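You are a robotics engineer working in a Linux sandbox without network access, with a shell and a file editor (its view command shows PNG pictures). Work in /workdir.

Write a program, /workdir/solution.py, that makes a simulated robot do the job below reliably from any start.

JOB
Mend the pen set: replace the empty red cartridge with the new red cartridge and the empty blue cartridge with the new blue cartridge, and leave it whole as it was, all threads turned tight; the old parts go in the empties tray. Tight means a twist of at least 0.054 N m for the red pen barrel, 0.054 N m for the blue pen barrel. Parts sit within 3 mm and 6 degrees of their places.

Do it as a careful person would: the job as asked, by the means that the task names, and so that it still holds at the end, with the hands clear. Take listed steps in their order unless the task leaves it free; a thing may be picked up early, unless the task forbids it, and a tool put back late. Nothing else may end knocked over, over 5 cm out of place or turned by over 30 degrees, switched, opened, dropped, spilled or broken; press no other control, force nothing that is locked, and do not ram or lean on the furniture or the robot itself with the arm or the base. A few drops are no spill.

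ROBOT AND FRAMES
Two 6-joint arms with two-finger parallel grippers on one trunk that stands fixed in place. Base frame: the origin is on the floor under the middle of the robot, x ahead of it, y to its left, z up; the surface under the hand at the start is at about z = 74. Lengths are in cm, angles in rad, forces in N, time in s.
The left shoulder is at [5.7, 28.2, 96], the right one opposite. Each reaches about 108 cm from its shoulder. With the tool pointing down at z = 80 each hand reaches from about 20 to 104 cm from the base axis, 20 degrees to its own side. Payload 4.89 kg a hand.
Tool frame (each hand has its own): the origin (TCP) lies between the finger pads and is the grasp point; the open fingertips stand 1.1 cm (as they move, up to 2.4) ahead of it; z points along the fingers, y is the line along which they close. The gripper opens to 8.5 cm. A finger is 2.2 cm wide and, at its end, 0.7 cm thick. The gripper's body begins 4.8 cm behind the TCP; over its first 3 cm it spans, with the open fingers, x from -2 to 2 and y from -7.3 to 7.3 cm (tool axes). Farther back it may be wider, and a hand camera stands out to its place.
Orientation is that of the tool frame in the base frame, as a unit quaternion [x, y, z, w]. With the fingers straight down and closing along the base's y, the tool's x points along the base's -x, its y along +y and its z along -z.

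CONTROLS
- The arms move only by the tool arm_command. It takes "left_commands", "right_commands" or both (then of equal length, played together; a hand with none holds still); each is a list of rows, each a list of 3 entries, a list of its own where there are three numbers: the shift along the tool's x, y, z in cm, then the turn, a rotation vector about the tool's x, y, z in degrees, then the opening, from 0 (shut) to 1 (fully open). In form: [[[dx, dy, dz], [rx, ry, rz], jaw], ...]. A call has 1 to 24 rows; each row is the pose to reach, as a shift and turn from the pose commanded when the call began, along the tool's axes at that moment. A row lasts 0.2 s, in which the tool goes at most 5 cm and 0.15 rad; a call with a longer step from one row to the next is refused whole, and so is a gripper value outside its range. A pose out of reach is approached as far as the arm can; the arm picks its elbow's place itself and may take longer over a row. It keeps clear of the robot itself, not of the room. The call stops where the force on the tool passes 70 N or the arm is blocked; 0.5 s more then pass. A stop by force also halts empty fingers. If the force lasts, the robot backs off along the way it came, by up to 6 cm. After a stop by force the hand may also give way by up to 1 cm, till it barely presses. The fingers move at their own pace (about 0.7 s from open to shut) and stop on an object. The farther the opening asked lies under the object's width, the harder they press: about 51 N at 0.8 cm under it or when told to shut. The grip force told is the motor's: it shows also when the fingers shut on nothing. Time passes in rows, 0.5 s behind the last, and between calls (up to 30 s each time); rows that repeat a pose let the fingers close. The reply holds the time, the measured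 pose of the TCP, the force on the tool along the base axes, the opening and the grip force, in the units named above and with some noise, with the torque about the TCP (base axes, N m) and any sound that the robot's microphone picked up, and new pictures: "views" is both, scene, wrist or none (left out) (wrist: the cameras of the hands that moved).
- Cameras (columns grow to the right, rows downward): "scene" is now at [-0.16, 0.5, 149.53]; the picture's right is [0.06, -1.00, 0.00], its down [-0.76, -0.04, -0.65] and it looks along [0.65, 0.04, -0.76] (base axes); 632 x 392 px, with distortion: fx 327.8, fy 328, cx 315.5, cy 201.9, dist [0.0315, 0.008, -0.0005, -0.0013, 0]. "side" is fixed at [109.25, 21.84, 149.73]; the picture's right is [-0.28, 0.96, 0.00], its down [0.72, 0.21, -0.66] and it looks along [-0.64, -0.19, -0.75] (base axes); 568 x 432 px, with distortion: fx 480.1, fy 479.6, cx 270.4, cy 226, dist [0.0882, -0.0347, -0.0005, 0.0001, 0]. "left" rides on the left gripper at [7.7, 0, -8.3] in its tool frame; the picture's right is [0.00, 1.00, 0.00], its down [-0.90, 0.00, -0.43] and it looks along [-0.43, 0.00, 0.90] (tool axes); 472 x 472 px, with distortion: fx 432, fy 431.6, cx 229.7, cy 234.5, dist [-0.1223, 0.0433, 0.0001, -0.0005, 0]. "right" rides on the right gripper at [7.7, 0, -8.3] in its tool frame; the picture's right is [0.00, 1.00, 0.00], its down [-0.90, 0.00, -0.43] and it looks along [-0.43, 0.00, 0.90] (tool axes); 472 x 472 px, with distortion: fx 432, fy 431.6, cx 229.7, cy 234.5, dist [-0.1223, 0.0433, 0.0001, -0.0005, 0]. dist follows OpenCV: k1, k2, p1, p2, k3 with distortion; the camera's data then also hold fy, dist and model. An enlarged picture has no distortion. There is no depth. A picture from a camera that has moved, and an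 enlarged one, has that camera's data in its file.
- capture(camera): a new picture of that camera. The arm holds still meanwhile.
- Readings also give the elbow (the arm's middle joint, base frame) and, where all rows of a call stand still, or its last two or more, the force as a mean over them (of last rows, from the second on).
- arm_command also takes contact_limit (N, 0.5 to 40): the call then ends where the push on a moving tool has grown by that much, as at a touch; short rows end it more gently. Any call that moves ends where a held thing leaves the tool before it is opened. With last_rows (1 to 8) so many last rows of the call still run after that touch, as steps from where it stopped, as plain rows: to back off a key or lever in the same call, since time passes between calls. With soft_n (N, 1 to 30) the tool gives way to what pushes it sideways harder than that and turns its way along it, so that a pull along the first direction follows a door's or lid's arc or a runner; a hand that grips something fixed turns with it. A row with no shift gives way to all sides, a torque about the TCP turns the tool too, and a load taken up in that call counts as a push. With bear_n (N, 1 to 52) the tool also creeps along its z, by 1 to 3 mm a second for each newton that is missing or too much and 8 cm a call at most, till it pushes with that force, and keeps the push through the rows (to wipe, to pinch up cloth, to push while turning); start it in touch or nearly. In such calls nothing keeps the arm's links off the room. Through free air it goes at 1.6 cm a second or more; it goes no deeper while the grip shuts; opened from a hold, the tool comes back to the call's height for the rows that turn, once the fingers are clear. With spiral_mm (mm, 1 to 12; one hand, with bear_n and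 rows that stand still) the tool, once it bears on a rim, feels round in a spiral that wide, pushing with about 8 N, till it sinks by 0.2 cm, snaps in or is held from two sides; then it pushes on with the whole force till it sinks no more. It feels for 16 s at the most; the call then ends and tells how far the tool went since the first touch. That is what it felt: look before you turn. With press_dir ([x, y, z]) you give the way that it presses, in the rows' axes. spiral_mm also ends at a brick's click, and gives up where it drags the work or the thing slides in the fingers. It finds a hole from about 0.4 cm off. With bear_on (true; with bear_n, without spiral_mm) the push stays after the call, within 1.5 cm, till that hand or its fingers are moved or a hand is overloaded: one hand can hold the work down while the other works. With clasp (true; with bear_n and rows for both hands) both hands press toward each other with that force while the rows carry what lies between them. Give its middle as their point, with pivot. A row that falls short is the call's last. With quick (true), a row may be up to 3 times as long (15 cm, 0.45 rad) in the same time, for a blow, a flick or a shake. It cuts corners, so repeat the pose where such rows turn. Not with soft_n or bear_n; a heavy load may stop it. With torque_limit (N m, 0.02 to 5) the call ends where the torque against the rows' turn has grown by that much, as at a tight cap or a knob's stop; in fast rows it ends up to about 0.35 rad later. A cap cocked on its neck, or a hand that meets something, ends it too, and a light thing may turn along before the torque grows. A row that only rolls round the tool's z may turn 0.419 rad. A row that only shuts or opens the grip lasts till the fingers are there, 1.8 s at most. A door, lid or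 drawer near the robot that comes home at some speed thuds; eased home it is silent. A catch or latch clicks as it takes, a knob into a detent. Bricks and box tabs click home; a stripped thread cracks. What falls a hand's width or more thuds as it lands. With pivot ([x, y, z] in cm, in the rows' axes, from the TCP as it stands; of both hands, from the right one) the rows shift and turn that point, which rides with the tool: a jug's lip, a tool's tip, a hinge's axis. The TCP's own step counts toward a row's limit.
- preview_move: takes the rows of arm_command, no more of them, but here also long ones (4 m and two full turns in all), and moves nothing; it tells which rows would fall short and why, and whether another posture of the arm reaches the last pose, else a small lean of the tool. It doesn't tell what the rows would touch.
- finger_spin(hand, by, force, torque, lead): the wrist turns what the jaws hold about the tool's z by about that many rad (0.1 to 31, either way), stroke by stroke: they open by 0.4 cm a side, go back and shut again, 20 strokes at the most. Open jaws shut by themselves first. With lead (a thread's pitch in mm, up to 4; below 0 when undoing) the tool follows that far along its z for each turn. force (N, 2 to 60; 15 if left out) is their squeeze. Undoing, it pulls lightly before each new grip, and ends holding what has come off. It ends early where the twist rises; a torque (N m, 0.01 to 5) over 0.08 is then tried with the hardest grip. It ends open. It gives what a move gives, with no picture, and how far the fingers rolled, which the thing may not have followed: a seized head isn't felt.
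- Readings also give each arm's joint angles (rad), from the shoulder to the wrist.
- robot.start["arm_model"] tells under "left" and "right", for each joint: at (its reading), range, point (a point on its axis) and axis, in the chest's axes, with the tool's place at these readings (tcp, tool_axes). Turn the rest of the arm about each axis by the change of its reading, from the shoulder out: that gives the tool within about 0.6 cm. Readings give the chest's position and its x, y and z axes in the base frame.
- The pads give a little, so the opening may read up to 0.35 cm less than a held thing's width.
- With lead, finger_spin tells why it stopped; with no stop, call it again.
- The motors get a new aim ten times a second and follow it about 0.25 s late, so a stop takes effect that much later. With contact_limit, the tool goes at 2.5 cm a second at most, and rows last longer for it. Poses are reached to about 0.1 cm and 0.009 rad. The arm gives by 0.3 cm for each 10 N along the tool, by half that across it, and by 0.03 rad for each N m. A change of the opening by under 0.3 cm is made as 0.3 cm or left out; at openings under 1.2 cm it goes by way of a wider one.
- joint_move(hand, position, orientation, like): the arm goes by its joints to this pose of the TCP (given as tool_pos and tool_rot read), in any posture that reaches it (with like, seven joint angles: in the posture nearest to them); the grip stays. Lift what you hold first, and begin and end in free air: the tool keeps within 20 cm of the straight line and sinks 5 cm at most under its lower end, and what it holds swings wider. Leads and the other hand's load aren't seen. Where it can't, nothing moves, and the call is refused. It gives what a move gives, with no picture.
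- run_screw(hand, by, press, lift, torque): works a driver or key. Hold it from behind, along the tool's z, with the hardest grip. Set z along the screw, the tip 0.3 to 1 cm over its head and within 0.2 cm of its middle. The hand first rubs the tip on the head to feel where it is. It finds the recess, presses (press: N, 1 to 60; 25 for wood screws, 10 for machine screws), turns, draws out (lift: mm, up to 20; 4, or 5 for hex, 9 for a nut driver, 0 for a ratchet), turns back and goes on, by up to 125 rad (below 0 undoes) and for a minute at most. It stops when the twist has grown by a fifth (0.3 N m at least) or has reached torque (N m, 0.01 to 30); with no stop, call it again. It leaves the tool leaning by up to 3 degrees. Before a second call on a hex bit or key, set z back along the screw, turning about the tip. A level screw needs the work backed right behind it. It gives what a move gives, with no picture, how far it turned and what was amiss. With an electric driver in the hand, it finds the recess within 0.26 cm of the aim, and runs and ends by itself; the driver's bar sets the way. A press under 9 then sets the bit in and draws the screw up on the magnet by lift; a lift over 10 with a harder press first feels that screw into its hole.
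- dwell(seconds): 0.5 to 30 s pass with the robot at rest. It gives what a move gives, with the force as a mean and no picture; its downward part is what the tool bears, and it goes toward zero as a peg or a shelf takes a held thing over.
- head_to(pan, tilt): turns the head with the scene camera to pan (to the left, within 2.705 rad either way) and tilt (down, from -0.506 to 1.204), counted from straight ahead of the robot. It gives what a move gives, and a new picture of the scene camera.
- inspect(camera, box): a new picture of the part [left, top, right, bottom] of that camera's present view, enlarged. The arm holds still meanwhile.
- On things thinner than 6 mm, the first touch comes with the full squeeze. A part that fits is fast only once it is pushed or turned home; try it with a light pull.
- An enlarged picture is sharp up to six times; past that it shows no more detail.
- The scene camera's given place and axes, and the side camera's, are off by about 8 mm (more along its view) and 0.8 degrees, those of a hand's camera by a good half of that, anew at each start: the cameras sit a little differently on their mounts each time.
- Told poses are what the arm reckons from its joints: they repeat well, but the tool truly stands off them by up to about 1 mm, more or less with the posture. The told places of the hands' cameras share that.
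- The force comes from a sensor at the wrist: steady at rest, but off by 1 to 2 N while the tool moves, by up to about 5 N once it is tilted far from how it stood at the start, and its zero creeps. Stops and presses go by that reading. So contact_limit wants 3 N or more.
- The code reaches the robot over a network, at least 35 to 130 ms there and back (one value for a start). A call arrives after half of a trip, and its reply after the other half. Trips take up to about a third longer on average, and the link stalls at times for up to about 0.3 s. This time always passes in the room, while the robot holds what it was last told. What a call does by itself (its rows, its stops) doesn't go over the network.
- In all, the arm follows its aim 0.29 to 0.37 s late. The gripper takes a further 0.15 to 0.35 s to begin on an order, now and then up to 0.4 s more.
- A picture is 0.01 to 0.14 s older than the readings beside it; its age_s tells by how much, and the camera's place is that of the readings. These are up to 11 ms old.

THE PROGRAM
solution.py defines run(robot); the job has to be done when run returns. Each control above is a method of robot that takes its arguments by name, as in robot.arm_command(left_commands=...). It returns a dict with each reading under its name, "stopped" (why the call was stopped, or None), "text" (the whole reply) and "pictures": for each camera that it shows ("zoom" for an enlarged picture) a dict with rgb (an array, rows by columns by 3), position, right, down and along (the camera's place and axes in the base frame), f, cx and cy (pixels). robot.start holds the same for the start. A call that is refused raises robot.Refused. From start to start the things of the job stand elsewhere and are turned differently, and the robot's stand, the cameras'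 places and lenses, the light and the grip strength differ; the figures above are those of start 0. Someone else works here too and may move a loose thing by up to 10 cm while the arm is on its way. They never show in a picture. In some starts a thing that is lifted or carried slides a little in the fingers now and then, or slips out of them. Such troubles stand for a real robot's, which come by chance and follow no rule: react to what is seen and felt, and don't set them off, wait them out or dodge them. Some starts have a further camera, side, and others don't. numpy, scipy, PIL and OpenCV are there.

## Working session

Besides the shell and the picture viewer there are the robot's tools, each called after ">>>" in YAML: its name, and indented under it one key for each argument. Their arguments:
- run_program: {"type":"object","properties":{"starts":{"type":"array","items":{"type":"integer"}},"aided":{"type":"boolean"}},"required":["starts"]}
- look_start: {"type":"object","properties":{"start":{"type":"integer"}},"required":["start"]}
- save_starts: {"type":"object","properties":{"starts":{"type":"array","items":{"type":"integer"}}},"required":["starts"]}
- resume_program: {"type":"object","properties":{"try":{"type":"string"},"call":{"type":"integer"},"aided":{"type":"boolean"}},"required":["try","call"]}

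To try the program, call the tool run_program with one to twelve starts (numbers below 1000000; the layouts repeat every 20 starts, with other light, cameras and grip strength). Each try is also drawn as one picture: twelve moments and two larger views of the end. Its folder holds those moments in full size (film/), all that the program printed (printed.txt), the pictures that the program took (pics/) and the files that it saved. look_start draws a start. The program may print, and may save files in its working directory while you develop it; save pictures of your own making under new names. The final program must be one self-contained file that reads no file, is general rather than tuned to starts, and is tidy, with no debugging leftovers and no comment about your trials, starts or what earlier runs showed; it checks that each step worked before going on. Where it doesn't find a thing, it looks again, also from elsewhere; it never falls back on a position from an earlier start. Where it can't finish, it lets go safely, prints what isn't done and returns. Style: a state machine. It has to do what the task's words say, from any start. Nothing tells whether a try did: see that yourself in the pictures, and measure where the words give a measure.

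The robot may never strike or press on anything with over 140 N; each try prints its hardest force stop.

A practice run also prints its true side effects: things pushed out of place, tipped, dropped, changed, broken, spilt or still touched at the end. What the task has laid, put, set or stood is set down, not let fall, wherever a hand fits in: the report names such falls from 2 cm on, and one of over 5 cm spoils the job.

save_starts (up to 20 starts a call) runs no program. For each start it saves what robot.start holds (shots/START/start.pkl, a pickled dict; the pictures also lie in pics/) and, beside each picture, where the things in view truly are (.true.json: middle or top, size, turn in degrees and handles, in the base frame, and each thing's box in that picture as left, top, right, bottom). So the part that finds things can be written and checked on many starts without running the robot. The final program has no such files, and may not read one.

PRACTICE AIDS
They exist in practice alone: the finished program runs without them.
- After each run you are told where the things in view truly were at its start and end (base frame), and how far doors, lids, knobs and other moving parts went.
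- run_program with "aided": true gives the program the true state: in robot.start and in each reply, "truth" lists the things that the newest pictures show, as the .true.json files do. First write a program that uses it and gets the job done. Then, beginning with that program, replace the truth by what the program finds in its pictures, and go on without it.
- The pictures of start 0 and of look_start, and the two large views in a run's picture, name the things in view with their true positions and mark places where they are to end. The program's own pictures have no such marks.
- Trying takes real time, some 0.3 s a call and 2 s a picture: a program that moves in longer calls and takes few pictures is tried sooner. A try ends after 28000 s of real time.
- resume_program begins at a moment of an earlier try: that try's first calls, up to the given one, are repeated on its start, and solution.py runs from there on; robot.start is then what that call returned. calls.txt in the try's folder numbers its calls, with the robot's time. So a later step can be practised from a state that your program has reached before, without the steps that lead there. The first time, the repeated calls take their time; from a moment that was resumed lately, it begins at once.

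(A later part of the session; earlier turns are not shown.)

```bash
cd /workdir && cat src/e_bench.py src/f_find.py
```

```text
# ---------------------------------------------------------------- what stands where

class Stance(NamedTuple):
    arm: Arm
    opening: float
    pose: Pose


def upright_ends(xy, foot, top):
    return np.array([np.r_[xy, foot], np.r_[xy, top]])


def upright_choices(arm, xy, z, opening):
    return [[Stance(arm, opening, Pose(xy, z, yaw))] for yaw in YAWS]


class Bench:
    """The things of the job, and the room that they leave for a hand."""

    def __init__(self):
        self.mat = Block("mat", 64.0, 28.0, MAT_TOP, on_mat=False)
        self.stand = Block("pen stand", 18.0, 10.0, STAND_TOP)
        self.holder = Block("cartridge holder", 12.0, 8.0, HOLDER_TOP, wooden=True)
        self.tray = Block("empties tray", 10.0, 7.5, TRAY_RIM)
        self.rest = Block("barrel rest", 11.0, 5.0, REST_TOP, wooden=True)
        self.blocks = (self.stand, self.holder, self.tray, self.rest)
        self.pens = [Pen(colour, side, self.stand, self.holder)
                     for colour, side in (("red", 1), ("blue", -1))]
        self.parts = [part for pen in self.pens for part in (pen.barrel, pen.empty, pen.new)]
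        self.holes = set(HOLES)     # those that may have a cartridge in them
        self.leaflet_foot = LEAFLET_FOOT

    def others(self, block):
        return [other for other in self.blocks if other is not block and other.centre is not None]

    def posts(self):
        """(place, radius, top) of all that sticks up from the blocks and the mat."""
        for pen in self.pens:
            yield self.stand.point(pen.socket), FLANGE_RADIUS, FLANGE_TOP
            yield self.stand.point(pen.socket), 0.9, NECK_TOP
        for spot in PEGS:
            yield self.rest.point(spot), 0.5, PEG_TOP
        for spot in self.holes:
            yield self.holder.point(spot), CARTRIDGE_RADIUS, HOLE_FLOOR + CARTRIDGE_LENGTH
        for part in self.parts:
            if part.spot is not None:
                yield part.xy, part.radius, part.foot + part.length

    def alike(self, part):
        """(ends, radius) of what else has a part's colour."""
        pen = part.pen
        upright = [(self.stand.point(pen.socket), 0.8, BARREL_SEAT - 0.9, NECK_TOP - 0.4)] + [
            (other.xy, other.radius, other.foot, other.foot + other.length)
            for other in (pen.barrel, pen.new) if other.spot is not None]
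        if pen.new.place is Place.STORED:
            upright += [(self.holder.point(spot), pen.new.radius, HOLE_FLOOR,
                         HOLE_FLOOR + pen.new.length) for spot in self.holes]
        return [(upright_ends(xy, foot, top), radius) for xy, radius, foot, top in upright]

    def ground(self, xy, margin=0.0, leaflet=True):
        """The height of the table and the blocks at these places, all grown by the margin."""
        along, across = np.moveaxis(self.mat.spot(xy), -1, 0)
        slope = leaflet * LEAFLET_SLOPE * (margin - across - self.leaflet_foot)
        rise = np.where(np.abs(along) > TABLE_END, np.inf, slope)
        height = np.clip(TABLE + rise, TABLE, LEAFLET_TOP)
        for block in (self.mat, *self.blocks):
            top = block.top
            if block is self.tray:
                top = np.where(block.covers(xy, -TRAY_WALL - margin), TRAY_FLOOR, top)
            height = np.where(block.covers(xy, margin), np.maximum(height, top), height)
        return height

    def headroom(self, shape, pose, margin, spare=None):
        """How far a hand could sink; posts at the spared places do not count."""
        points = pose.position + pose.rotation.apply(shape)
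        xy = points[:, :2]
        height = self.ground(xy, margin)
        for place, radius, top in self.posts():
            if spare is None or np.linalg.norm(place - spare, axis=-1).min() > 0.6:
                near = ((xy - place) ** 2).sum(1) < (radius + margin) ** 2
                height[near] = np.maximum(height[near], top)
        return np.min(points[:, 2] - height - np.where(shape[:, 2] < -1.5, margin, 0.0))

    def raised(self, shape, pose, margin):
        """The pose, raised as far as it takes for a hand to be clear."""
        return pose.at(pose.z + max(0.0, 1.0 - self.headroom(shape, pose, margin)))

    def widened(self, part, ends):
        """The bench with the leaflet set back as far as a part that lies before it shows."""
        depths = -self.mat.spot(ends[:, :2])[:, 1] - (ends[:, 2] - TABLE) / LEAFLET_SLOPE
        bench = copy(self)
        bench.leaflet_foot = max(LEAFLET_FOOT, depths.max() + part.radius + 1.2)
        return bench

    def roomiest(self, choices, spare=None):
        """The first choice, a list of stances, that is within reach and has about as much
        room as any; None if none has room."""
        for limit in (EASY_STRETCH, MOST_STRETCH):
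            reached = [choice for choice in choices
                       if all(arm.reaches(pose, limit) for arm, _, pose in choice)]
            for margin, choice in product((1.0, 0.6, 0.3, 0.1), reached):
                if all(self.headroom(hand_shape(opening), pose, margin, spare) >= 0
                       for _, opening, pose in choice):
                    return choice
        return None

    def choose(self, choices, spare=None):
        choice = self.roomiest(choices, spare)
        if choice is None:
            raise Setback("there is no room for the hand")
        return choice

    def crossing_height(self, shape, start, goal):
        """The height to which both ends of a straight way must be raised for it to be clear."""
        path = [start] + start.path_to(goal, 1.5, 0.2)
        needed = [pose.z + 0.8 - self.headroom(shape, pose, 1.0) for pose in path]
        height = min(start.z, goal.z)
        while np.any(np.linspace(max(start.z, height), max(goal.z, height), len(path)) < needed):
            height += 0.25
        return height

    def free_spots(self, near):
        """Places on the mat with room round them, the nearest first."""
        grid = self.mat.point(list(product(np.arange(-26, 27, 2.0), np.arange(-7, 10, 2.0))))
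        room = np.zeros(len(grid))
        for margin in np.arange(1.0, 8.0):
            room += self.ground(grid, margin) <= MAT_TOP
        for place, _, _ in self.posts():
            room = np.minimum(room, np.linalg.norm(grid - place, axis=1) - 1)
        return grid[np.argsort(np.linalg.norm(grid - near, axis=1) - 10 * room)]


# ---------------------------------------------------------------- a part that got away

def ink_map(view, bench, part):
    """Where a picture has a part's colour, outside the known things; an empty's band is faint."""
    full = 0.2 if part is part.pen.empty else 0.4
    shown = ramp(ink(view.image, part.pen.colour), 0.04, full).astype(np.float32)
    for ends, radius in bench.alike(part):
        width = 2 * (radius + 0.25) * view.focal[0] / max(view.rays(ends)[:, 2].min(), 1.0)
        pixels = np.clip(view.project(ends), -1e4, 1e4).astype(int).tolist()
        cv2.line(shown, *pixels, 0.0, int(width) + 1)
    return shown


def resemblance(view, inks, part, middles, axes, slack):
    """How well a picture shows the part with each of these middles and axes: by the contrast
    within slack across its outline, and by having the ink's colour only where it should."""
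    sight = unit(middles - view.position)
    across = unit(np.cross(axes, sight))
    front = np.cross(axes, across)
    receding = np.sum(axes * sight, 1, keepdims=True)
    frame = np.stack([axes, across, front, front * np.sign(receding), np.cross(sight, across)], 1)

    def spots(rows):
        return middles[:, None] + (np.array(rows) - (part.length / 2, 0, 0, 0, 0)) @ frame

    def inkiness(points):
        return np.nan_to_num(view.sample(points, inks)).mean(1)

    def radius(station):
        return np.interp(station, *part.profile)

    outline = [((s, side * radius(s), 0, 0, 0), (0, side, 0, 0, 0))
               for s, side in product(part.length * np.linspace(0.04, 0.96, 10), (1, -1))]
    outline += [((s, radius(s) * np.sin(a), 0, way * radius(s) * np.cos(a), 0),
                 (0, 0.5 * np.sin(a), 0, 0, way))
                for (s, way), a in product(((0.0, -1), (part.length, 1)), (-0.6, 0.0, 0.6))]
    edge, normal = np.swapaxes(outline, 0, 1)
    inner, outer = spots(edge - slack * normal), spots(edge + slack * normal)
    within, without = view.sample(inner), view.sample(outer)
    contrast = np.linalg.norm(within - without, axis=-1) / (0.15 * (within + without).mean(-1) + 15)
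    side = spots([(s, radius(s) * np.sin(a), radius(s) * np.cos(a), 0, 0)
                  for s, a in product(np.linspace(*part.coloured, 5), (-0.5, 0.5))])
    fit = np.nan_to_num(np.tanh(contrast)).mean(1) + inkiness(side) - inkiness(outer)
    if part is part.pen.empty:
        body = np.abs(edge[:, 0] - np.mean(part.coloured)) > 0.7
        return fit - 2 * inkiness(inner[:, body]) - tinted(within[:, body]).mean(1)
    cap = spots([(part.length, *(0.5 * radius(part.length) * heading(a)), 0, 0) for a in range(6)])
    return fit + np.clip(-receding[:, 0], 0, 1) * (inkiness(cap) - inkiness(side)) / 2


def first_guesses(views, maps, bench, part, around, reach, rng):
    """Middles and axes: at random through where the views agree on the ink's colour, and
    upright on all the ground nearby and on the part's pen."""
    heights = np.arange(TABLE, NECK_TOP + part.length, 0.3)
    columns = square_grid(around, reach, reach / 60).reshape(-1, 1, 2)
    cells = at_height(np.repeat(columns, len(heights), 1), heights)
    agreed = sum(np.sqrt(np.nan_to_num(view.sample(cells, cv2.blur(inks, (3, 3)))).clip(0))
                 for view, inks in zip(views, maps)).ravel()
    best = np.argsort(-agreed)[:1500]
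    odds = np.exp(3 * agreed[best])
    seeds = cells.reshape(-1, 3)[rng.choice(best, 8000, p=odds / odds.sum())]
    axes = unit(rng.normal(size=seeds.shape) * (1.0, 1.0, 0.6))
    middles = seeds + (part.length / 2 - rng.uniform(*part.coloured, (len(seeds), 1))) * axes
    xy = square_grid(around, min(reach / 2, 10.0), 0.5 * part.radius).reshape(-1, 2)
    feet = np.vstack([at_height(xy, bench.ground(xy)),
                      np.r_[bench.stand.point(part.pen.socket), part.perch]])
    up = np.tile([0.0, 0.0, 1.0], (len(feet), 1))
    return np.vstack([middles, feet + part.length / 2 * up]), np.vstack([axes, up])


def at_rest(bench, part, middles, axes):
    """Whether a part so placed would rest on something, and not stand in it."""
    spine = middles[:, None] + part.length * np.linspace(-0.5, 0.5, 5)[:, None] * axes[:, None]
    xy, z = spine[..., :2], spine[..., 2]
    off_pen = np.min([np.linalg.norm(xy - bench.stand.point(pen.socket), axis=-1)
                      for pen in bench.pens], 0)
    touching = ((z < bench.ground(xy, 0.8, leaflet=False) + part.radius + 0.4).any(1)
                | (off_pen < 0.6).all(1))
    sunk = ((z < bench.ground(xy, -0.8, leaflet=False) - 0.3) & ~bench.holder.covers(xy)
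            | (z < CARTRIDGE_SEAT - 0.3) & (off_pen < 0.9))
    return touching & ~sunk.any(1)


def find_part(views, bench, part, around, reach, mistaken=()):
    """The foot and top of a part that lies, leans or stands within reach of a place but at none
    of the mistaken ones, and how well they fit. The best guesses are varied ever more finely."""
    rng = np.random.default_rng(0)
    maps = [ink_map(view, bench, part) for view in views]
    middles, axes = first_guesses(views, maps, bench, part, around, reach, rng)
    for slack in np.geomspace(0.7 * part.radius, 0.06, 12):
        fit = np.mean([resemblance(view, inks, part, middles, axes, slack)
                       for view, inks in zip(views, maps)], 0) * at_rest(bench, part, middles, axes)
        for place in mistaken:
            fit *= np.linalg.norm(middles - place, axis=1) > 1.5
        best = np.argsort(-fit)[:60]
        ends = middles[best[0]] + np.outer([-0.5, 0.5], axes[best[0]]) * part.length
        middles, axes = (np.repeat(values[best], 25, 0) for values in (middles, axes))
        nudges = slack * rng.random((len(axes), 1)) * rng.normal(size=(3, *axes.shape))
        middles = middles + 0.7 * nudges[0] + 1.5 * nudges[2, :, :1] * axes
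        axes = unit(axes + 1.5 * nudges[1] / part.length) * rng.choice([1, 1, -1], (len(axes), 1))
    level = bench.ground(ends.mean(0)[:2], -0.2, leaflet=False) + part.radius
    if abs(ends[:, 2].mean() - level) < 0.3 and np.ptp(ends[:, 2]) < 1.0:
        ends[:, 2] = level
    return ends, fit.max()


def side_grasps(arm, part, ends, shares):
    """Stances across a part, at these shares of its length; if it is to be stood up, those
    that lean toward its top come first."""
    axis = unit(ends[1] - ends[0])
    slope = np.arccos(axis[2])
    ways = [bearing(axis)] if abs(axis[2]) < 0.98 else np.radians(np.arange(0, 360, 30))
    opening = 2 * part.radius + PLAY
    for tip in (0.0 if part is part.pen.empty else min(slope, 0.8), *GRASP_TIPS):
        askew = slope - tip
        depth = FINGER_HALF_WIDTH * abs(np.cos(askew)) + abs(np.sin(askew))
        for share, bite, way, turn in product(shares, (1.5, 0.65, 0.25), ways, (0, np.pi)):
            over = np.r_[-axis[2] * heading(way), np.sin(slope)]
            pad = (ends[0] + share * part.length * axis
                   + np.copysign(max(depth - bite, 0), np.sin(askew)) * over)
            pose = arm.unwound(Pose(pad[:2], pad[2], way + turn, tip * heading(way)))
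            yield Stance(arm, opening, pose.backed(fingertip(opening) - 1.0))


def end_grasps(arm, part, ends):
    """Stances that take a lying part from end to end, as beside a wall."""
    axis, middle, opening = unit(ends[1] - ends[0]), ends.mean(0), part.length + PLAY
    if abs(axis[2]) > 0.25:
        return
    for tip, aside, turn in product(GRASP_TIPS, (0.0, 0.5, -0.5, 0.95, -0.95), (1, -1)):
        pose = arm.unwound(tipped(middle[:2], middle[2], bearing(axis) + turn * np.pi / 2, tip))
        shift = pose.rotation.apply([aside, 0.0, 0.5 * part.radius - fingertip(opening)])
        yield Stance(arm, opening, pose.shifted(shift))


def best_grasp(bench, arm, part, ends):
    """The surest choice that has room round a part that lies or leans, or None."""
    stances = chain(side_grasps(arm, part, ends, (0.55, 0.8, 0.3)), end_grasps(arm, part, ends),
                    side_grasps(arm, part, ends, (0.95, 0.15)))
    return bench.roomiest([[stance] for stance in stances], np.linspace(*ends[:, :2], 9))


def rolls(bench, arm, part, ends):
    """From where to where fingertips on a lying part go, to roll it a step toward more room."""
    axis = unit(ends[1] - ends[0])
    top = ends.mean(0) + (0.0, 0.0, part.radius + FINGERTIP)
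    for steps, way in product((1, 2, 3), (1, -1)):
        step = way * ROLLING_STEP * np.cross((0.0, 0.0, 1.0), axis)
        swept = np.linspace(*ends, 9)[:, None] + np.linspace(step / 4, steps * step, 7)
        free = np.all(bench.ground(swept[..., :2], part.radius / 2) < swept[..., 2])
        if abs(axis[2]) < 0.25 and free and best_grasp(bench, arm, part, ends + steps * step):
            for aside, turn in product((0.0, 0.45, 0.9), (0.0, np.pi)):
                start = arm.unwound(Pose(top[:2], top[2], bearing(step) + turn))
                yield [Stance(arm, 0.0, start.shifted((aside + k) * step)) for k in (0, 2)]


def shoves(tray, arm, xy):
    """From where to where fingertips in the tray go, to push it off a place close beside it."""
    spot, half = tray.spot(xy), np.array([tray.length, tray.width]) / 2
    axis = np.argmax(np.abs(spot) - half)
    way = -np.sign(spot[axis]) * tray.axes[axis]
    for turn in (0.0, np.pi) if tray.covers(xy, 2.5) and not tray.covers(xy) else ():
        start = arm.unwound(Pose(tray.centre, TRAY_RIM + 1.8, bearing(way) + turn))
        yield [Stance(arm, 0.0, start.shifted(k * np.r_[(half[axis] + 0.4) * way, 1.0]))
               for k in (0, 1)]
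```

```bash
cd /workdir && cat src/g_job.py
```

```text
# ---------------------------------------------------------------- the job

class Step(Enum):
    SURVEY = auto()
    CALIBRATE = auto()
    UNSCREW = auto()
    PARK = auto()
    PULL = auto()
    DISCARD = auto()
    TAKE = auto()
    INSERT = auto()
    PRESS = auto()
    MOUNT = auto()
    TIGHTEN = auto()
    RECOVER = auto()
    SET_DOWN = auto()
    DONE = auto()


class Job:
    """A state machine: the step that is due follows from where each part is."""

    def __init__(self, robot):
        self.robot, self.bench = robot, Bench()
        readings = dict(robot.start)
        self.left, self.right = Arm(robot, "left", readings), Arm(robot, "right", readings)
        self.arms = (self.left, self.right)
        self.surveyed = False
        self.tries = Counter()
        self.handlers = {
            Step.SURVEY: self.survey, Step.CALIBRATE: self.calibrate, Step.UNSCREW: self.unscrew,
            Step.PARK: self.park, Step.PULL: self.pull, Step.DISCARD: self.discard,
            Step.TAKE: self.take, Step.INSERT: self.insert, Step.PRESS: self.press,
            Step.MOUNT: self.mount, Step.TIGHTEN: self.tighten, Step.RECOVER: self.recover,
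            Step.SET_DOWN: self.set_down}

    def next_step(self):
        """The step that is due, and what it works on."""
        if not self.surveyed:
            return Step.SURVEY, self.bench.mat
        for arm in self.arms:
            if arm.mount is None:
                return Step.CALIBRATE, arm
        for part in self.bench.parts:
            given_up = part is part.pen.empty and self.tries[Step.RECOVER, part] == MOST_TRIES
            if part.place is Place.LOOSE and not given_up:
                return Step.RECOVER, part
            if part.place is Place.FETCHED:
                return Step.SET_DOWN, part
        for pen in self.bench.pens:
            if pen.new.place is Place.SEATED:
                plan = {pen.barrel: {Place.STORED: Step.TAKE, Place.HELD: Step.MOUNT,
                                     Place.PERCHED: Step.TIGHTEN}}
            else:
                plan = {pen.barrel: {Place.SEATED: Step.UNSCREW, Place.HELD: Step.PARK},
                        pen.empty: {Place.SEATED: Step.PULL, Place.HELD: Step.DISCARD},
                        pen.new: {Place.STORED: Step.TAKE, Place.HELD: Step.INSERT,
                                  Place.PERCHED: Step.PRESS}}
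            for part, steps in plan.items():
                if part.place in steps:
                    return steps[part.place], part
        return Step.DONE, None

    def run(self):
        step, subject = self.next_step()
        while step is not Step.DONE and self.tries[step, subject] < MOST_TRIES:
            self.tries[step, subject] += 1
            try:
                self.handlers[step](subject)
            except (Setback, self.robot.Refused) as trouble:
                print(f"{step.name} ({subject.name}): {trouble}")
            step, subject = self.next_step()
        self.withdraw()
        self.report()

    def withdraw(self):
        """Set down what is still held and take both hands clear."""
        for arm in self.arms if self.surveyed else ():
            for _ in range(3):
                with suppress(Setback, self.robot.Refused):
                    if arm.load is not None:
                        self.set_down(arm.load)
            with suppress(Setback, self.robot.Refused):
                self.retire(arm)

    def report(self):
        undone = [text for pen in self.bench.pens for text, done in (
            (f"the {pen.empty.name} is not in the tray", pen.empty.place is Place.DISCARDED),
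            (f"the {pen.new.name} is not fitted", pen.new.place is Place.SEATED),
            (f"the {pen.barrel.name} is not screwed on", pen.barrel.place is Place.SEATED))
            if not done]
        print("Not done: " + "; ".join(undone) if undone else "Both pens are mended.")

    # ------------------------------------------------------------ getting about

    @property
    def carrier(self):
        return next(arm for arm in self.arms if arm.load is not None)

    def travel(self, arm, goal):
        """Go up, across and down to a pose."""
        start = arm.aim
        if start.gap(goal.at(start.z)) > 0.4:
            height = self.bench.crossing_height(arm.shape(), start, goal)
            arm.move(start.at(max(start.z, height)))
            arm.move(goal.at(max(goal.z, height)))
        arm.move(goal)

    def retire(self, arm):
        """Wait before the shoulder, out of the other arm's way and the head's view."""
        self.travel(arm, Pose(np.array([41.0, 44.0 * arm.side]), MAT_TOP + 34.0))

    def other(self, arm):
        return self.right if arm is self.left else self.left

    def use(self, arm):
        self.retire(self.other(arm))
        return arm

    def best_arm(self, here, *later):
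        """An arm that reaches here and, with the most ease, the later places too."""
        return min(self.arms, key=lambda arm: (max(arm.stretch(here), EASY_STRETCH),
                                               max(map(arm.stretch, (here, *later)))))

    def destination(self, part):
        """Where a part is to be carried next."""
        if part is part.pen.empty:
            return self.bench.tray.centre
        if part is part.pen.barrel and part.pen.new.place is not Place.SEATED:
            return self.bench.rest.centre
        return self.bench.stand.point(part.pen.socket)

    def upright_pose(self, arm, xy, z, opening):
        """A pose with the fingers straight down, turned so that the hand has room."""
        return self.bench.choose(upright_choices(arm, xy, z, opening), xy)[0].pose

    # ------------------------------------------------------------ looking

    def head_views(self):
        """Pictures from the head: as it stands, then turned to either side."""
        yield View(self.robot.capture(camera="scene")["pictures"]["scene"])
        for pan, tilt in ((0.0, 0.85), (0.4, 0.8), (-0.4, 0.8), (0.0, 0.85)):
            yield View(self.robot.head_to(pan=pan, tilt=tilt)["pictures"]["scene"])

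    def hover(self, arm, xy, yaw, rise=0.0, slant=0.0):
        """Point the hand at a place from well clear above it, and take a picture."""
        self.travel(arm, self.bench.raised(arm.shape(), arm.lookout(xy, yaw, rise, slant), 1.5))
        return arm.look()

    def survey(self, mat):
        """Find the mat and, roughly, the things on it."""
        bench = self.bench
        for view in self.head_views():
            for block in bench.blocks:
                block.centre = None
            if find_mat(view, mat) and find_stand(view, bench.stand, mat) and all(
                    match_block(view, block, mat.centre, mat.length / 2, mat, bench.others(block))
                    for block in bench.blocks[1:]):
                self.surveyed = True
                return
        for arm in self.arms:
            arm.move(arm.pose.shifted((-4.0, 6.0 * arm.side, 6.0)))
        raise Setback("the pen set is not all in view")

    def calibrate(self, arm):
        """Measure how a hand's camera sits, from the pens' flanges seen from all round."""
        bench, stand = self.bench, self.bench.stand
        self.use(arm).open(FULL_OPENING)
        believed, sightings = stand.centre, []
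        for rise, yaw in ((8.0, 0.0), (0.0, -2.1), (0.0, 0.0), (0.0, 2.1)):
            view = self.hover(arm, stand.centre, yaw, rise)
            if not sightings and not match_block(view, stand, stand.centre, 13.0, bench.mat, []):
                self.surveyed = False
                raise Setback("the pen stand is not below the hand")
            fit_outline(view, stand)
            for side in (1, -1):
                flange = fit_flange(view, stand.point((side * PEN_OFFSET, 0.0)))
                if flange is not None:
                    sightings.append((view, side, *flange))
        if min(sum(sighting[1] == side for sighting in sightings) for side in (1, -1)) < 3:
            raise Setback("the pens' flanges were not seen from enough sides")
        mount, error = solve_mount(sightings)
        if error > 0.04:
            raise Setback("the views of the flanges do not agree")
        arm.mount = mount
        view.remount(mount)
        fit_outline(view, stand)
        if np.linalg.norm(stand.centre - believed) < 5.0:
            for block in [bench.mat] + bench.others(stand):
                block.centre = block.centre + stand.centre - believed

    def locate(self, arm, block, spot=np.zeros(2), yaw=0.0):
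        """Hover over a spot on a block and measure the block anew; gives the last picture."""
        bench = self.bench
        for attempt, turn in enumerate((0.0, 0.0, 0.0, 0.8, -0.8)):
            expected = block.point(spot)
            low = attempt == 0 and arm.load is not None and block is not bench.stand
            turned = np.clip(yaw + turn, YAWS.min(), YAWS.max())
            view = self.hover(arm, expected, turned, -8.0 * low)
            found = (fit_stand(view, block, spot) if block is bench.stand
                     else fit_outline(view, block))
            if found and np.linalg.norm(block.point(spot) - expected) < 2.0:
                return view
            if not found and attempt != 2:
                view = self.hover(arm, expected, arm.aim.yaw, 15.0)
                match_block(view, block, block.centre, 13.0, bench.mat, bench.others(block))
            elif not found:
                self.retire(arm)
                any(match_block(view, block, bench.mat.centre, bench.mat.length / 2, bench.mat,
                                bench.others(block)) for view in self.head_views())
        raise Setback(f"the {block.name} was not found")

    # ------------------------------------------------------------ handling

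    def straddle(self, arm, part, pose):
        """Bring the open fingers down round an upright part, to this pose."""
        arm.open(part.opening)
        above = pose.at(pose.z - part.hang + part.length + FINGERTIP + 0.6)
        self.travel(arm, above)
        if arm.feel(pose, 0.5):
            arm.move(above)
            raise Setback(f"the fingers met something beside the {part.name}")

    def grip(self, arm, part, span=None, gently=False):
        """Shut the fingers on a part, by its sides unless another span is given."""
        opening = arm.opening
        if not arm.grip(span or 2 * part.radius, gently):
            arm.open(opening)
            part.lose(arm.pose.xy)
            raise Setback(f"the {part.name} is not between the fingers")

    def lift(self, arm, part, xy, foot):
        """Pick up an upright part; where there is room, a grip across centres it first."""
        z = foot + part.hang
        crosswise = [[Stance(arm, part.opening, Pose(xy, z, yaw + share * turn))
                      for share in (1.0, 0.5, 0.0)]
                     for yaw in YAWS for turn in (np.pi / 2, -np.pi / 2)]
        choice = (self.bench.roomiest(crosswise, xy)
                  or self.bench.roomiest(upright_choices(arm, xy, z, part.opening), xy))
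        if choice is None:
            self.fetch(arm, part, upright_ends(xy, foot, foot + part.length))
            return
        poses = [stance.pose for stance in choice]
        self.straddle(arm, part, poses[0])
        if len(poses) > 1:
            self.grip(arm, part)
            arm.open(part.opening)
            arm.roll(poses[0].yaw - poses[-1].yaw)
        self.grip(arm, part)
        arm.hold(part)
        arm.move(poses[-1].at(z + 2.5), stride=1.0)

    def lower_into(self, arm, block, spot, entry, seat, slack, snug=False):
        """Guide the held part's foot past the height entry, down to within slack of seat,
        and let go of it there. A snug fit takes a push."""
        part, hang = arm.load, arm.load.hang
        if arm.stretch(block.point(spot)) > MOST_STRETCH:
            part.put(Place.FETCHED)
            raise Setback(f"the {block.name} is too far for the {arm.name} arm")
        goal = self.upright_pose(arm, block.point(spot), seat + hang, part.opening)
        self.locate(arm, block, spot, goal.yaw)
        goal = self.upright_pose(arm, block.point(spot), seat + hang, part.opening)
        mouth = goal.at(entry + hang + 0.9)
        self.travel(arm, mouth.at(max(arm.aim.z, mouth.z + 1.0)))
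        touched = arm.feel(mouth, 0.5) or arm.feel(goal.at(goal.z - 0.6))
        for attempt in range(3 * touched):
            if attempt:
                arm.stay(4, bear_n=8.0, spiral_mm=3.5)
            if snug:
                arm.stay(8, bear_n=SNUG_PUSH)
            if arm.pose.z < goal.z + slack:
                arm.open(part.opening)
                return
        arm.doubt_grip()
        arm.move(arm.pose.at(mouth.z + arm.sag), stride=1.0)
        raise Setback(f"the {part.name} did not go into its place")

    def let_down(self, choices):
        """Lower the held part by the roomiest choice till it touches, and let go of it."""
        arm, opening, goal = self.bench.choose(choices)[0]
        self.travel(arm, goal.at(goal.z + arm.sag + 2.0))
        arm.feel(goal.at(goal.z - 2.5))
        if arm.pose.z > goal.z + arm.sag + 0.4:
            arm.doubt_grip()
            raise Setback(f"the {arm.load.name} met something on its way down")
        middle = arm.pose.position + arm.pose.rotation.apply(arm.ends.mean(0))
        arm.load.lose(middle[:2])
        arm.open(opening)
        arm.follow(arm.aim.at(LOOKOUT), 1.5)

    # ------------------------------------------------------------ the steps for each pen

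    def unscrew(self, barrel):
        """Undo the barrel stroke by stroke, till a light pull lifts it off its thread."""
        arm = self.use(self.best_arm(barrel.xy, self.bench.rest.centre))
        self.locate(arm, barrel.base, barrel.spot)
        xy = barrel.xy
        self.straddle(arm, barrel, Pose(xy, barrel.foot + barrel.hang))
        for stroke in range(MOST_STROKES):
            arm.roll(arm.twist + WRIST_SWING)
            self.grip(arm, barrel)
            if not arm.roll(-2 * WRIST_SWING, THREAD_LEAD, torque_limit=0.35):
                arm.open(barrel.opening)
                raise Setback("the barrel does not turn")
            arm.open(barrel.opening)
            if stroke < 3:
                continue
            arm.roll(arm.aim.yaw)
            pose = Pose(xy, THREAD_START + barrel.hang)
            arm.move(pose)
            self.grip(arm, barrel)
            free = arm.force()
            arm.follow(pose.at(pose.z + 0.3), 0.1)
            if free - arm.force() < 3.0:
                arm.hold(barrel)
                arm.move(pose.at(pose.z + 3.8), stride=1.0)
                return
            arm.follow(pose)
            arm.open(barrel.opening)
        raise Setback("the barrel does not come off its thread")

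    def park(self, barrel):
        """Stand the barrel on the peg farther from the pens; if that is too far, on the mat."""
        mat, rest, stand = self.bench.mat, self.bench.rest, self.bench.stand
        arm = self.use(self.carrier)
< truncated lines 326-339 >
...r = self.best_arm(empty.xy)
        helper = self.use(self.other(puller))
        self.locate(helper, stand, empty.spot)
        outward, choices = np.clip(abs(bearing(empty.xy - stand.centre)), 1.4, 2.0), []
        for way in helper.side * np.array(sorted(np.arange(0.8, 2.4, 0.08),
                                                 key=lambda way: abs(way - outward))):
            tip = Pose(empty.xy + 2.8 * heading(way), STAND_TOP + 0.8,
                       wrapped(way - np.pi / 2, np.pi), 0.7 * heading(way))
            choices.append([Stance(helper, 0.0, tip.backed(FINGERTIP))] + [
                Stance(puller, empty.opening, Pose(empty.xy, empty.foot + empty.hang, way + turn))
                for turn in (0.0, WIGGLE, -WIGGLE)])
        brace, grasp, *_ = (stance.pose for stance in self.bench.choose(choices, empty.xy))
        helper.open(0.0)
        self.travel(helper, brace.shifted((0.0, 0.0, 0.7)))
        try:
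            if not helper.feel(brace.at(brace.z - 1.2)) or helper.pose.z > brace.z + 0.2:
                raise Setback("the fingertips did not land on the stand")
            helper.stay(6, bear_n=HOLD_DOWN, bear_on=True,
                        press_dir=brace.rotation.inv().apply([0.0, 0.0, -1.0]).tolist())
            self.locate(puller, stand, empty.spot, grasp.yaw)
            grasp = replace(grasp, xy=empty.xy)
            self.draw(puller, empty, grasp)
            self.check_nib(puller, empty, grasp)
        finally:
            helper.follow(helper.aim.shifted((0.0, 0.0, HOLD_DOWN * GIVE + 0.8)), 0.4)
            helper.move(helper.pose.backed(7.0), stride=2.0)
            self.retire(helper)

    def draw(self, arm, empty, pose):
        """Twist the cartridge out under a light pull, which leaves the nib section seated."""
        self.straddle(arm, empty, pose)
        self.grip(arm, empty)
        free, pull = arm.force(), 0.0
        for wanted in PULLS:
            pull = free - arm.wiggle(GIVE * (wanted - pull))
            if pull < 3.0 and arm.pose.z > pose.z + 1.3:
                arm.hold(empty)
                return
        arm.follow(arm.pose)
        arm.open(empty.opening)
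        arm.move(pose.at(pose.z + 6.0))
        raise Setback("the cartridge does not come out")

    def check_nib(self, arm, empty, pose):
        """Lift the drawn cartridge and look for the nib section's collar; if it came along,
        press it back into its socket."""
        pen, lift = empty.pen, 6.0
        arm.move(pose.at(pose.z + lift), stride=2.0)
        view = arm.look()
        stayed, came = (inked(view, pen.colour, pose.xy, 0.85 * COLLAR_RADIUS, SOCKET_TOP + rise,
                              BARREL_SEAT + rise) for rise in (0.0, lift))
        if came > max(stayed, 0.2):
            arm.feel(pose, 0.3)
            arm.stay(12, bear_n=NIB_PUSH)
            arm.open(empty.opening)
            empty.put(Place.SEATED, self.bench.stand, pen.socket, CARTRIDGE_SEAT)
            arm.move(pose.at(pose.z + lift))
            raise Setback("the nib section came out with the cartridge")

    def discard(self, empty):
        """Set the empty cartridge on the tray's floor, as flat as may be, so that it lies down."""
        arm, tray = self.use(self.carrier), self.bench.tray
        self.locate(arm, tray)
        lane = tray.point((0.0, 0.8 * np.sign(empty.pen.socket[0])))
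        choices = []
        for tip in sorted((0.0, 0.3, -0.3, 0.55, -0.55),
                          key=lambda tip: round(abs(arm.load_axis(0.0, tip)[2]), 1)):
            for yaw in wrapped(tray.yaw + np.pi * np.array([0.0, 1.0, 0.5, -0.5])):
                pose = arm.resting(lane, TRAY_FLOOR, yaw, tip)
                choices.append([Stance(arm, arm.span + PLAY, pose)])
        self.let_down(choices)
        self.locate(arm, tray, yaw=arm.aim.yaw)
        if not tray.covers(empty.last_seen, -TRAY_WALL):
            raise Setback("the tray is not where the cartridge was set down")
        empty.put(Place.DISCARDED)

    def take(self, part):
        """Pick a new cartridge, known by its colour, or a parked barrel."""
        if part.base is self.bench.mat:
            part.lose(part.xy)
            return
        arm = self.use(self.best_arm(part.base.centre, self.destination(part)))
        view = self.locate(arm, part.base)
        spots = sorted(self.bench.holes) if part.spot is None else [part.spot]
        shown = [inked(view, part.pen.colour, part.base.point(spot), 0.6 * part.radius,
                       part.foot + part.length / 2, part.foot + part.length) for spot in spots]
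        if max(shown) < 0.2:
            part.lose(part.base.centre)
            raise Setback(f"the {part.name} does not show in its place")
        part.spot = spots[np.argmax(shown)]
        if part.base is self.bench.holder:
            self.bench.holes.discard(part.spot)
        self.lift(arm, part, part.xy, part.foot)

    def insert(self, new):
        arm, stand = self.use(self.carrier), self.bench.stand
        self.lower_into(arm, stand, new.pen.socket, NECK_TOP, CARTRIDGE_SEAT, 0.95, snug=True)
        new.put(Place.PERCHED, stand, new.pen.socket, new.perch)

    def press(self, new):
        """Push the cartridge home with shut fingertips, harder and harder till it snaps in."""
        arm = self.use(self.best_arm(new.xy))
        self.locate(arm, new.base, new.spot)
        home = self.upright_pose(arm, new.xy, CARTRIDGE_SEAT + new.length + FINGERTIP, 0.0)
        arm.open(0.0)
        self.travel(arm, home.at(home.z + 1.5))
        free = arm.force()
        if not arm.feel(home.at(home.z - 0.7)):
            new.lose(new.xy)
            raise Setback(f"the {new.name} is not in the pen")
        snapped, push = False, 0.0
        while not snapped and push < FIRMEST_PUSH and arm.pose.z > home.z - 0.5:
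            step = GIVE * min(10.0, FIRMEST_PUSH + 3.0 - push)
            reply = arm.send([((0.0, 0.0, step), np.zeros(3))] * 4)
            snapped, push = "snap" in str(reply.get("heard")), arm.reading("mean force")[2] - free
        seated = abs(arm.pose.z - home.z) < (0.4 if snapped else 0.25)
        arm.follow(home.at(home.z + 2.0), 0.5)
        if not seated:
            new.lose(new.xy)
            raise Setback(f"the {new.name} did not go home")
        new.put(Place.SEATED, new.base, new.spot, CARTRIDGE_SEAT)

    def mount(self, barrel):
        arm, stand, pen = self.use(self.carrier), self.bench.stand, barrel.pen
        self.lower_into(arm, stand, pen.socket, CARTRIDGE_SEAT + pen.new.length, THREAD_START, 0.25)
        barrel.put(Place.PERCHED, stand, pen.socket, barrel.perch)
        pen.turned = 0.0

    def tighten(self, barrel):
        """Screw the barrel on till it is tight, which has to take some turns."""
        arm, pen = self.use(self.best_arm(barrel.xy)), barrel.pen
        self.locate(arm, barrel.base, barrel.spot)
        self.straddle(arm, barrel, Pose(barrel.xy, barrel.foot + barrel.hang))
        tight = any(self.screw_stroke(arm, barrel) for _ in range(MOST_STROKES))
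        arm.roll(arm.aim.yaw)
        if not tight or pen.turned < 3 * np.pi:
            self.unscrew(barrel)
            raise Setback("the thread did not take")
        barrel.put(Place.SEATED, barrel.base, barrel.spot, BARREL_SEAT)

    def screw_stroke(self, arm, barrel):
        """One turn of the wrist; True if the barrel ends tight. Where the twist rises, small
        steps follow, in a grip so gentle that the fingers slide before the thread strips."""
        arm.roll(arm.twist - WRIST_SWING)
        slack, start, tight = arm.reading("wrist_torque")[2], arm.twist, False
        self.grip(arm, barrel, gently=True)
        while not tight and arm.twist > 0.9 - WRIST_SWING:
            if arm.roll(arm.twist + WRIST_SWING - 0.7, THREAD_LEAD, torque_limit=0.06):
                break
            twists = [0.0]
            while len(twists) <= 8 and twists[-1] < 1.5 * TIGHT:
                arm.roll(0.08)
                twists.append(arm.reading("wrist_torque")[2] - slack)
            tight = twists[-1] >= 1.5 * TIGHT or sorted(twists)[-2] >= TIGHT
        barrel.pen.turned += start - arm.twist
        arm.open(barrel.opening)
        return tight

    # ------------------------------------------------------------ parts that got away

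    def recover(self, part):
        """Find a loose part and pick it up, unless it sits on its pen."""
        bench, pen = self.bench, part.pen
        for arm in self.arms:
            if arm.aim.z < LOOKOUT - 1.0:
                arm.follow(arm.aim.at(LOOKOUT), 1.5)
        arm = self.use(self.best_arm(part.last_seen, self.destination(part)))
        if part is pen.empty and self.pick_off_pen(arm, part):
            return
        ends = self.search(arm, part)
        part.lose(ends.mean(0)[:2])
        arm = self.use(self.best_arm(part.last_seen, self.destination(part)))
        upright = unit(ends[1] - ends[0])[2] > 0.98
        off_pen = np.linalg.norm(ends[0, :2] - bench.stand.point(pen.socket))
        if upright and off_pen < 0.4 and ends[0, 2] < part.perch + 0.95:
            going_on = part is pen.new or pen.new.place is Place.SEATED
            place = Place.PERCHED if going_on else Place.SEATED
            part.put(place, bench.stand, pen.socket, part.perch)
        elif upright:
            self.lift(arm, part, part.last_seen, ends[0, 2])
        else:
            if part is pen.empty and bench.tray.covers(part.last_seen, -TRAY_WALL):
                part.put(Place.DISCARDED)
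            self.fetch(arm, part, ends)

    def pick_off_pen(self, arm, empty):
        """Feel for an empty cartridge back in its pen, where it hardly shows, and take it if it
        comes lightly; False if it is not there."""
        stand, socket = self.bench.stand, empty.pen.socket
        if np.linalg.norm(empty.last_seen - stand.point(socket)) > 3.5:
            return False
        self.locate(arm, stand, socket)
        pose = self.upright_pose(arm, stand.point(socket), empty.perch + empty.hang, empty.opening)
        try:
            self.straddle(arm, empty, pose)
            self.grip(arm, empty)
        except Setback:
            arm.move(pose.at(LOOKOUT))
            return False
        if arm.feel(pose.at(pose.z + 1.7), 0.1):
            arm.follow(pose)
            arm.open(empty.opening)
            empty.put(Place.SEATED, stand, socket, empty.perch)
        else:
            arm.hold(empty)
        return True

    def circle(self, arm, xy, rise=0.0):
        """Measure the blocks near a place, then give pictures of it from all sides."""
        for block in self.bench.blocks:
            if block.covers(xy, 6.0):
                self.locate(arm, block)
        for yaw, slant in ((-2.1, 0.0), (-0.7, 0.0), (0.0, 0.45), (0.7, 0.0), (2.1, 0.0)):
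            view = self.hover(arm, xy - (3.0 - 6.0 * slant) * heading(yaw), yaw, rise, slant)
            fit_outline(view, self.bench.mat)
            yield view

    def search(self, arm, part):
        """A loose part's foot and top: sought from ever higher up, confirmed from close by."""
        arm.open(FULL_OPENING)
        mistaken = []
        for rise in (0.0, 0.0, 10.0, 20.0):
            views = list(self.circle(arm, part.last_seen, rise))
            ends, _ = find_part(views, self.bench, part, part.last_seen, 15.0 + rise, mistaken)
            middle = ends.mean(0)
            views = [arm.enlarge(view, middle, part.length / 2 + 1.2)
                     for view in self.circle(arm, middle[:2])]
            ends, fit = find_part(views, self.bench, part, middle[:2], 5.0)
            if fit > 1.05:
                return ends
            mistaken.append(middle)
        raise Setback(f"the {part.name} was not found")

    def fetch(self, arm, part, ends):
        """Pick up a part that lies or leans, with the fingertips just off the ground."""
        choice = best_grasp(self.bench.widened(part, ends), arm, part, ends)
        if choice is None:
            self.make_room(arm, part, ends)
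            return
        _, opening, pose = choice[0]
        span, rise = opening - PLAY, ends[1] - ends[0]
        arm.open(opening)
        above = pose.at(pose.z + abs(rise[2]) + part.radius + 2.0)
        self.travel(arm, self.bench.raised(arm.shape(), above, 0.5))
        if arm.feel(pose.at(pose.z - 0.3), 0.3):
            if arm.pose.z > pose.z + 0.3:
                arm.follow(arm.aim.at(LOOKOUT), 1.5)
                raise Setback(f"the fingers met something beside the {part.name}")
            arm.move(arm.pose.shifted((0.0, 0.0, 0.1 + fingertip(span) - fingertip(opening))))
        self.grip(arm, part, span)
        arm.hold(part, ends)
        if part is not part.pen.empty:
            part.put(Place.FETCHED)
        steep = abs(rise[2]) > 0.5 * part.length
        out = unit(rise * rise[2]) if steep else np.array([0.0, 0.0, 1.0])
        arm.move(arm.aim.shifted(2.0 * out), stride=1.0)

    def make_room(self, arm, part, ends):
        """With shut fingertips, roll a part that lies hemmed in, or push the tray off it."""
        bench = self.bench.widened(part, ends)
        choice = (bench.roomiest(list(rolls(bench, arm, part, ends)))
                  or bench.choose(list(shoves(bench.tray, arm, part.last_seen))))
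        start, goal = (stance.pose for stance in choice)
        arm.open(0.0)
        self.travel(arm, bench.raised(arm.shape(), start.at(start.z + 1.5), 0.5))
        arm.feel(start.at(start.z - 0.3))
        if arm.pose.z < start.z + 0.3:
            arm.follow(arm.aim.at(arm.pose.z - GIVE * TOUCH))
            arm.follow(goal.at(arm.aim.z), 0.2, contact_limit=3 * TOUCH)
        arm.follow(arm.aim.at(LOOKOUT), 1.5)

    def set_down(self, part):
        """Put the held part on the mat, each time elsewhere, for the arm that needs it to pick
        it anew: upright if the grip allows, or else lying so that the next grip will."""
        arm, fitter = self.use(self.carrier), self.best_arm(self.bench.stand.point(part.pen.socket))
        tips = np.arange(-MOST_TIP, MOST_TIP, 0.01)
        uprightness = np.array([arm.load_axis(0.0, tip)[2] for tip in tips])
        tip = tips[np.argmax(uprightness if uprightness.max() > 0.995
                             else -np.abs(uprightness) - 0.2 * np.abs(tips))]
        spots = [xy for xy in self.bench.free_spots(arm.pose.xy)
                 if max(arm.stretch(xy), fitter.stretch(xy)) < 0.95]
        choices, yaws = [], YAWS[np.round(np.degrees(YAWS)) % 30 == 0]
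        for xy, yaw in product(spots[self.tries[Step.SET_DOWN, part]:][:20], yaws):
            taker, way = self.best_arm(xy, self.destination(part)), arm.load_axis(yaw, tip)[:2]
            next_grip = Pose(xy, MAT_TOP + 2.6, wrapped(bearing(way), np.pi), 0.8 * way)
            choices.append([Stance(arm, arm.span + PLAY, arm.resting(xy, MAT_TOP, yaw, tip)),
                            Stance(taker, part.opening, next_grip)])
        self.let_down(choices)


def run(robot):
    Job(robot).run()
```

```bash
cd /workdir && sed -n 320,345p src/g_job.py; cat dev.py; ls runs/037_start2014 runs/037_start2014/pics | tail -60
```

```text
        raise Setback("the barrel does not come off its thread")

    def park(self, barrel):
        """Stand the barrel on the peg farther from the pens; if that is too far, on the mat."""
        mat, rest, stand = self.bench.mat, self.bench.rest, self.bench.stand
        arm = self.use(self.carrier)
        peg = max(PEGS, key=lambda peg: np.linalg.norm(rest.point(peg) - stand.centre))
        if arm.stretch(rest.point(peg)) > MOST_STRETCH:
            self.set_down(barrel)
            barrel.put(Place.STORED, mat, mat.spot(barrel.last_seen), MAT_TOP)
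        else:
            self.lower_into(arm, rest, peg, PEG_TOP, REST_TOP, 1.0)
            barrel.put(Place.STORED, rest, rest.spot(arm.pose.xy), REST_TOP)

    def pull(self, empty):
        """Pull the empty cartridge while the other hand's fingertips hold the stand down."""
        stand = self.bench.stand
        puller = self.right if empty.xy[1] > stand.centre[1] else self.left
        if puller.stretch(empty.xy) > EASY_STRETCH:
            puller = self.best_arm(empty.xy)
        helper = self.use(self.other(puller))
        self.locate(helper, stand, empty.spot)
        outward, choices = np.clip(abs(bearing(empty.xy - stand.centre)), 1.4, 2.0), []
        for way in helper.side * np.array(sorted(np.arange(0.8, 2.4, 0.08),
                                                 key=lambda way: abs(way - outward))):
            tip = Pose(empty.xy + 2.8 * heading(way), STAND_TOP + 0.8,


# ======================================================== dev harness
import time as _time, pickle as _pickle, traceback as _tb
_LOG = open('log.txt', 'w')
_CFG = dict(CFG)
def _log(*a): print(*a, file=_LOG, flush=True)
_TRUE = {}
_PICS = []
_TAG = [None]
_ROUND = [0]
_INLOC = [0]
def _state(job):
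    b = job.bench
    return dict(blocks={k.name: (k.centre, k.yaw) for k in (b.mat,) + b.blocks},
                parts={p.name: (p.place.name, p.base and p.base.name, p.spot, p.foot, p.last_seen) for p in b.parts})
class _Spy:
    def __init__(s, robot): s._r = robot; s.start = robot.start; s.Refused = robot.Refused; s.n = 0; s.t = 0; s.drop = None; s.carried = 0.0; s.job = None
    def __getattr__(s, name):
        f = getattr(s._r, name)
        def call(**kw):
            if name == 'arm_command' and s.drop is not None:
                h = 'left' if 'left_commands' in kw else 'right'
                arm = getattr(s.job, h)
                if arm.load is not None and s.drop(arm.load) is not None and 'contact_limit' not in kw:
                    rows = kw[h + '_commands']
                    P = np.array([[0, 0, 0]] + [r[0] for r in rows]); cum = s.carried + np.cumsum(np.linalg.norm(np.diff(P, axis=0), axis=1))
                    s.carried = cum[-1]
                    if cum[-1] > s.drop(arm.load):
                        k = int(np.argmax(cum > s.drop(arm.load))); s.dropped(arm.load); s.carried = 0.0
                        rows = (rows + rows[-1:] * 2)[:min(k + 3, 24)]; wide = min(1.0, max(0.3, (arm.span + 1.0) / 8.5))
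                        _log(f'   DROP {arm.load.name} at row {k}')
                        plain(**{h + '_commands': [[r[0], r[1], r[2] if i < k else wide] for i, r in enumerate(rows)]})
                        r = plain(**{h + '_commands': [[[0, 0, 0], [0, 0, 0], 0.0]] * 2})
                        return dict(r, stopped='the held thing left the tool')
                elif all(a.load is None for a in s.job.arms): s.carried = 0.0
            return plain(**kw)
        def plain(**kw):
            s.n += 1
            try: r = f(**kw)
            except s.Refused as e:
                _log(f'  #{s.n} {name} REFUSED {e}'); raise
            s.t = r.get('t', s.t)
            for t in r.get('truth') or []:
                if 'centre' in t: _TRUE[t['name']] = dict(t, when=s.n)
            if name == 'arm_command':
                h = 'left' if 'left_commands' in kw else 'right'; rows = kw[h + '_commands']
                o = {k: v for k, v in kw.items() if not k.endswith('commands') and k != 'press_dir'}
                _log(f"  #{s.n} t{s.t:.0f} {h[0].upper()} n{len(rows)} d{np.round(rows[-1][0], 2).tolist()} r{np.round(rows[-1][1]).tolist()} {o or ''} -> {r[h + '_tool_pos']} F{r.get(h + '_mean force', r[h + '_wrist_force'])} Tz{r[h + '_wrist_torque'][2]} w{r[h + '_grip_width']}/{r[h + '_finger_force']:.0f}",
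                     r.get('heard') or '', ('STOP ' + r['stopped'][:110]) if r['stopped'] else '',
                     ' | '.join(l for l in r['text'].split('\n') if not l.startswith(('left', 'right', 'chest', 'head', 't:')))[:400] if 'spiral_mm' in kw else '')
            else:
                _log(f'  #{s.n} {name} {kw}')
                for k, p in (r.get('pictures') or {}).items():
                    _PICS.append(dict(n=s.n, cam=k, pic=p, tag=_TAG[0], round=_ROUND[0], circle=not _INLOC[0], state=_state(s.job), truth=[t for t in r.get('truth') or [] if 'centre' in t]))
            return r
        return call
def _tname(part):
    return part.name.replace(' barrel', ' pen barrel').replace('new ', '')
_locate = Job.locate
def _loc(self, arm, block, spot=np.zeros(2), yaw=0.0):
    _INLOC[0] = 1
    try: v = _locate(self, arm, block, spot, yaw)
    finally: _INLOC[0] = 0
    t = _TRUE.get(block.name)
    if t: _log(f"   LOC {block.name} err {np.round(block.centre - t['centre'][:2], 2)} yaw {np.degrees(wrapped(block.yaw - np.radians(t['yaw']), np.pi)):.1f}")
    return v
Job.locate = _loc
_find = find_part
def find_part(views, bench, part, around, reach, *a):
    t0 = _time.time(); e, s = _find(views, bench, part, around, reach, *a); _ROUND[0] += 1; t = _TRUE.get(_tname(part))
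    _log(f"   FIND {part.name} reach {reach} fit {s:.2f} mid {np.round(e.mean(0), 2)} slope {np.degrees(np.arccos(unit(e[1] - e[0])[2])):.0f} way {np.degrees(bearing(e[1] - e[0])):.0f} ({_time.time() - t0:.0f}s) TRUE {t and (t['centre'], t['tilt'], t['when'])}")
    return e, s
_search = Job.search
def _srch(self, arm, part):
    _ROUND[0] = 0; _TAG[0] = f'{part.name}#{self.tries[Step.RECOVER, part]}'
    try: return _search(self, arm, part)
    finally: _TAG[0] = None
Job.search = _srch
_choose = Bench.choose
def _ch(self, choices, spare=None):
    c = _choose(self, choices, spare); s = c[0]
    if np.hypot(*s.pose.lean) > 0 or len(choices) > 30: _log(f"   CHOICE {[k is c for k in choices].index(True)}/{len(choices)} open {s.opening:.1f} at {np.round(s.pose.position, 1)} yaw {s.pose.yaw:.2f} lean {np.round(s.pose.lean, 2)}")
    return c
Bench.choose = _ch
_inked = inked
def inked(view, colour, xy, radius, low, high):
    v = _inked(view, colour, xy, radius, low, high); _log(f'   INK {colour} r{radius:.2f} z{low:.1f} {v:.2f}'); return v
_solve = solve_mount
def solve_mount(s):
    m, e = _solve(s); _log('   MOUNT', len(s), np.round(m, 4), 'err %.3f' % e); return m, e
def run(robot):
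    spy = _Spy(robot); job = spy.job = Job(spy); t0 = _time.time()
    for step, f in list(job.handlers.items()):
        def h(subject, step=step, f=f):
            _log(f'== {step.name} {subject.name} (call {spy.n}, t {spy.t:.0f}, real {_time.time() - t0:.0f})')
            try: f(subject)
            except Exception as e:
                _log('!!', type(e).__name__, e); raise
        job.handlers[step] = h
    if 'hook' in globals(): hook(job, spy)
    try: job.run()
    except _Stop: pass
    except Exception: _log(_tb.format_exc()); print(_tb.format_exc()[-600:])
    _log(f'== END call {spy.n} t {spy.t:.0f} real {_time.time() - t0:.0f}')
    if _CFG.get('pics', True):
        _pickle.dump(dict(pics=_PICS, mounts={a.name: a.mount for a in job.arms}), open('data.pkl', 'wb'))
class _Stop(Exception): pass
502_zoom.json
502_zoom.png
504_right.json
504_right.png
505_zoom.json
505_zoom.png
513_right.json
513_right.png
521_right.json
521_right.png
527_right.json
527_right.png
529_right.json
529_right.png
541_right.json
541_right.png
550_right.json
550_right.png
562_left.json
562_left.png
579_right.json
579_right.png
581_right.json
581_right.png
583_right.json
583_right.png
585_right.json
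585_right.png
587_right.json
587_right.png
589_right.json
589_right.png
591_right.json
591_right.png
593_right.json
593_right.png
595_right.json
595_right.png
596_zoom.json
596_zoom.png
598_right.json
598_right.png
599_zoom.json
599_zoom.png
602_right.json
602_right.png
603_zoom.json
603_zoom.png
605_right.json
605_right.png
606_zoom.json
606_zoom.png
608_right.json
608_right.png
609_zoom.json
609_zoom.png
619_left.json
619_left.png
629_right.json
629_right.png
```

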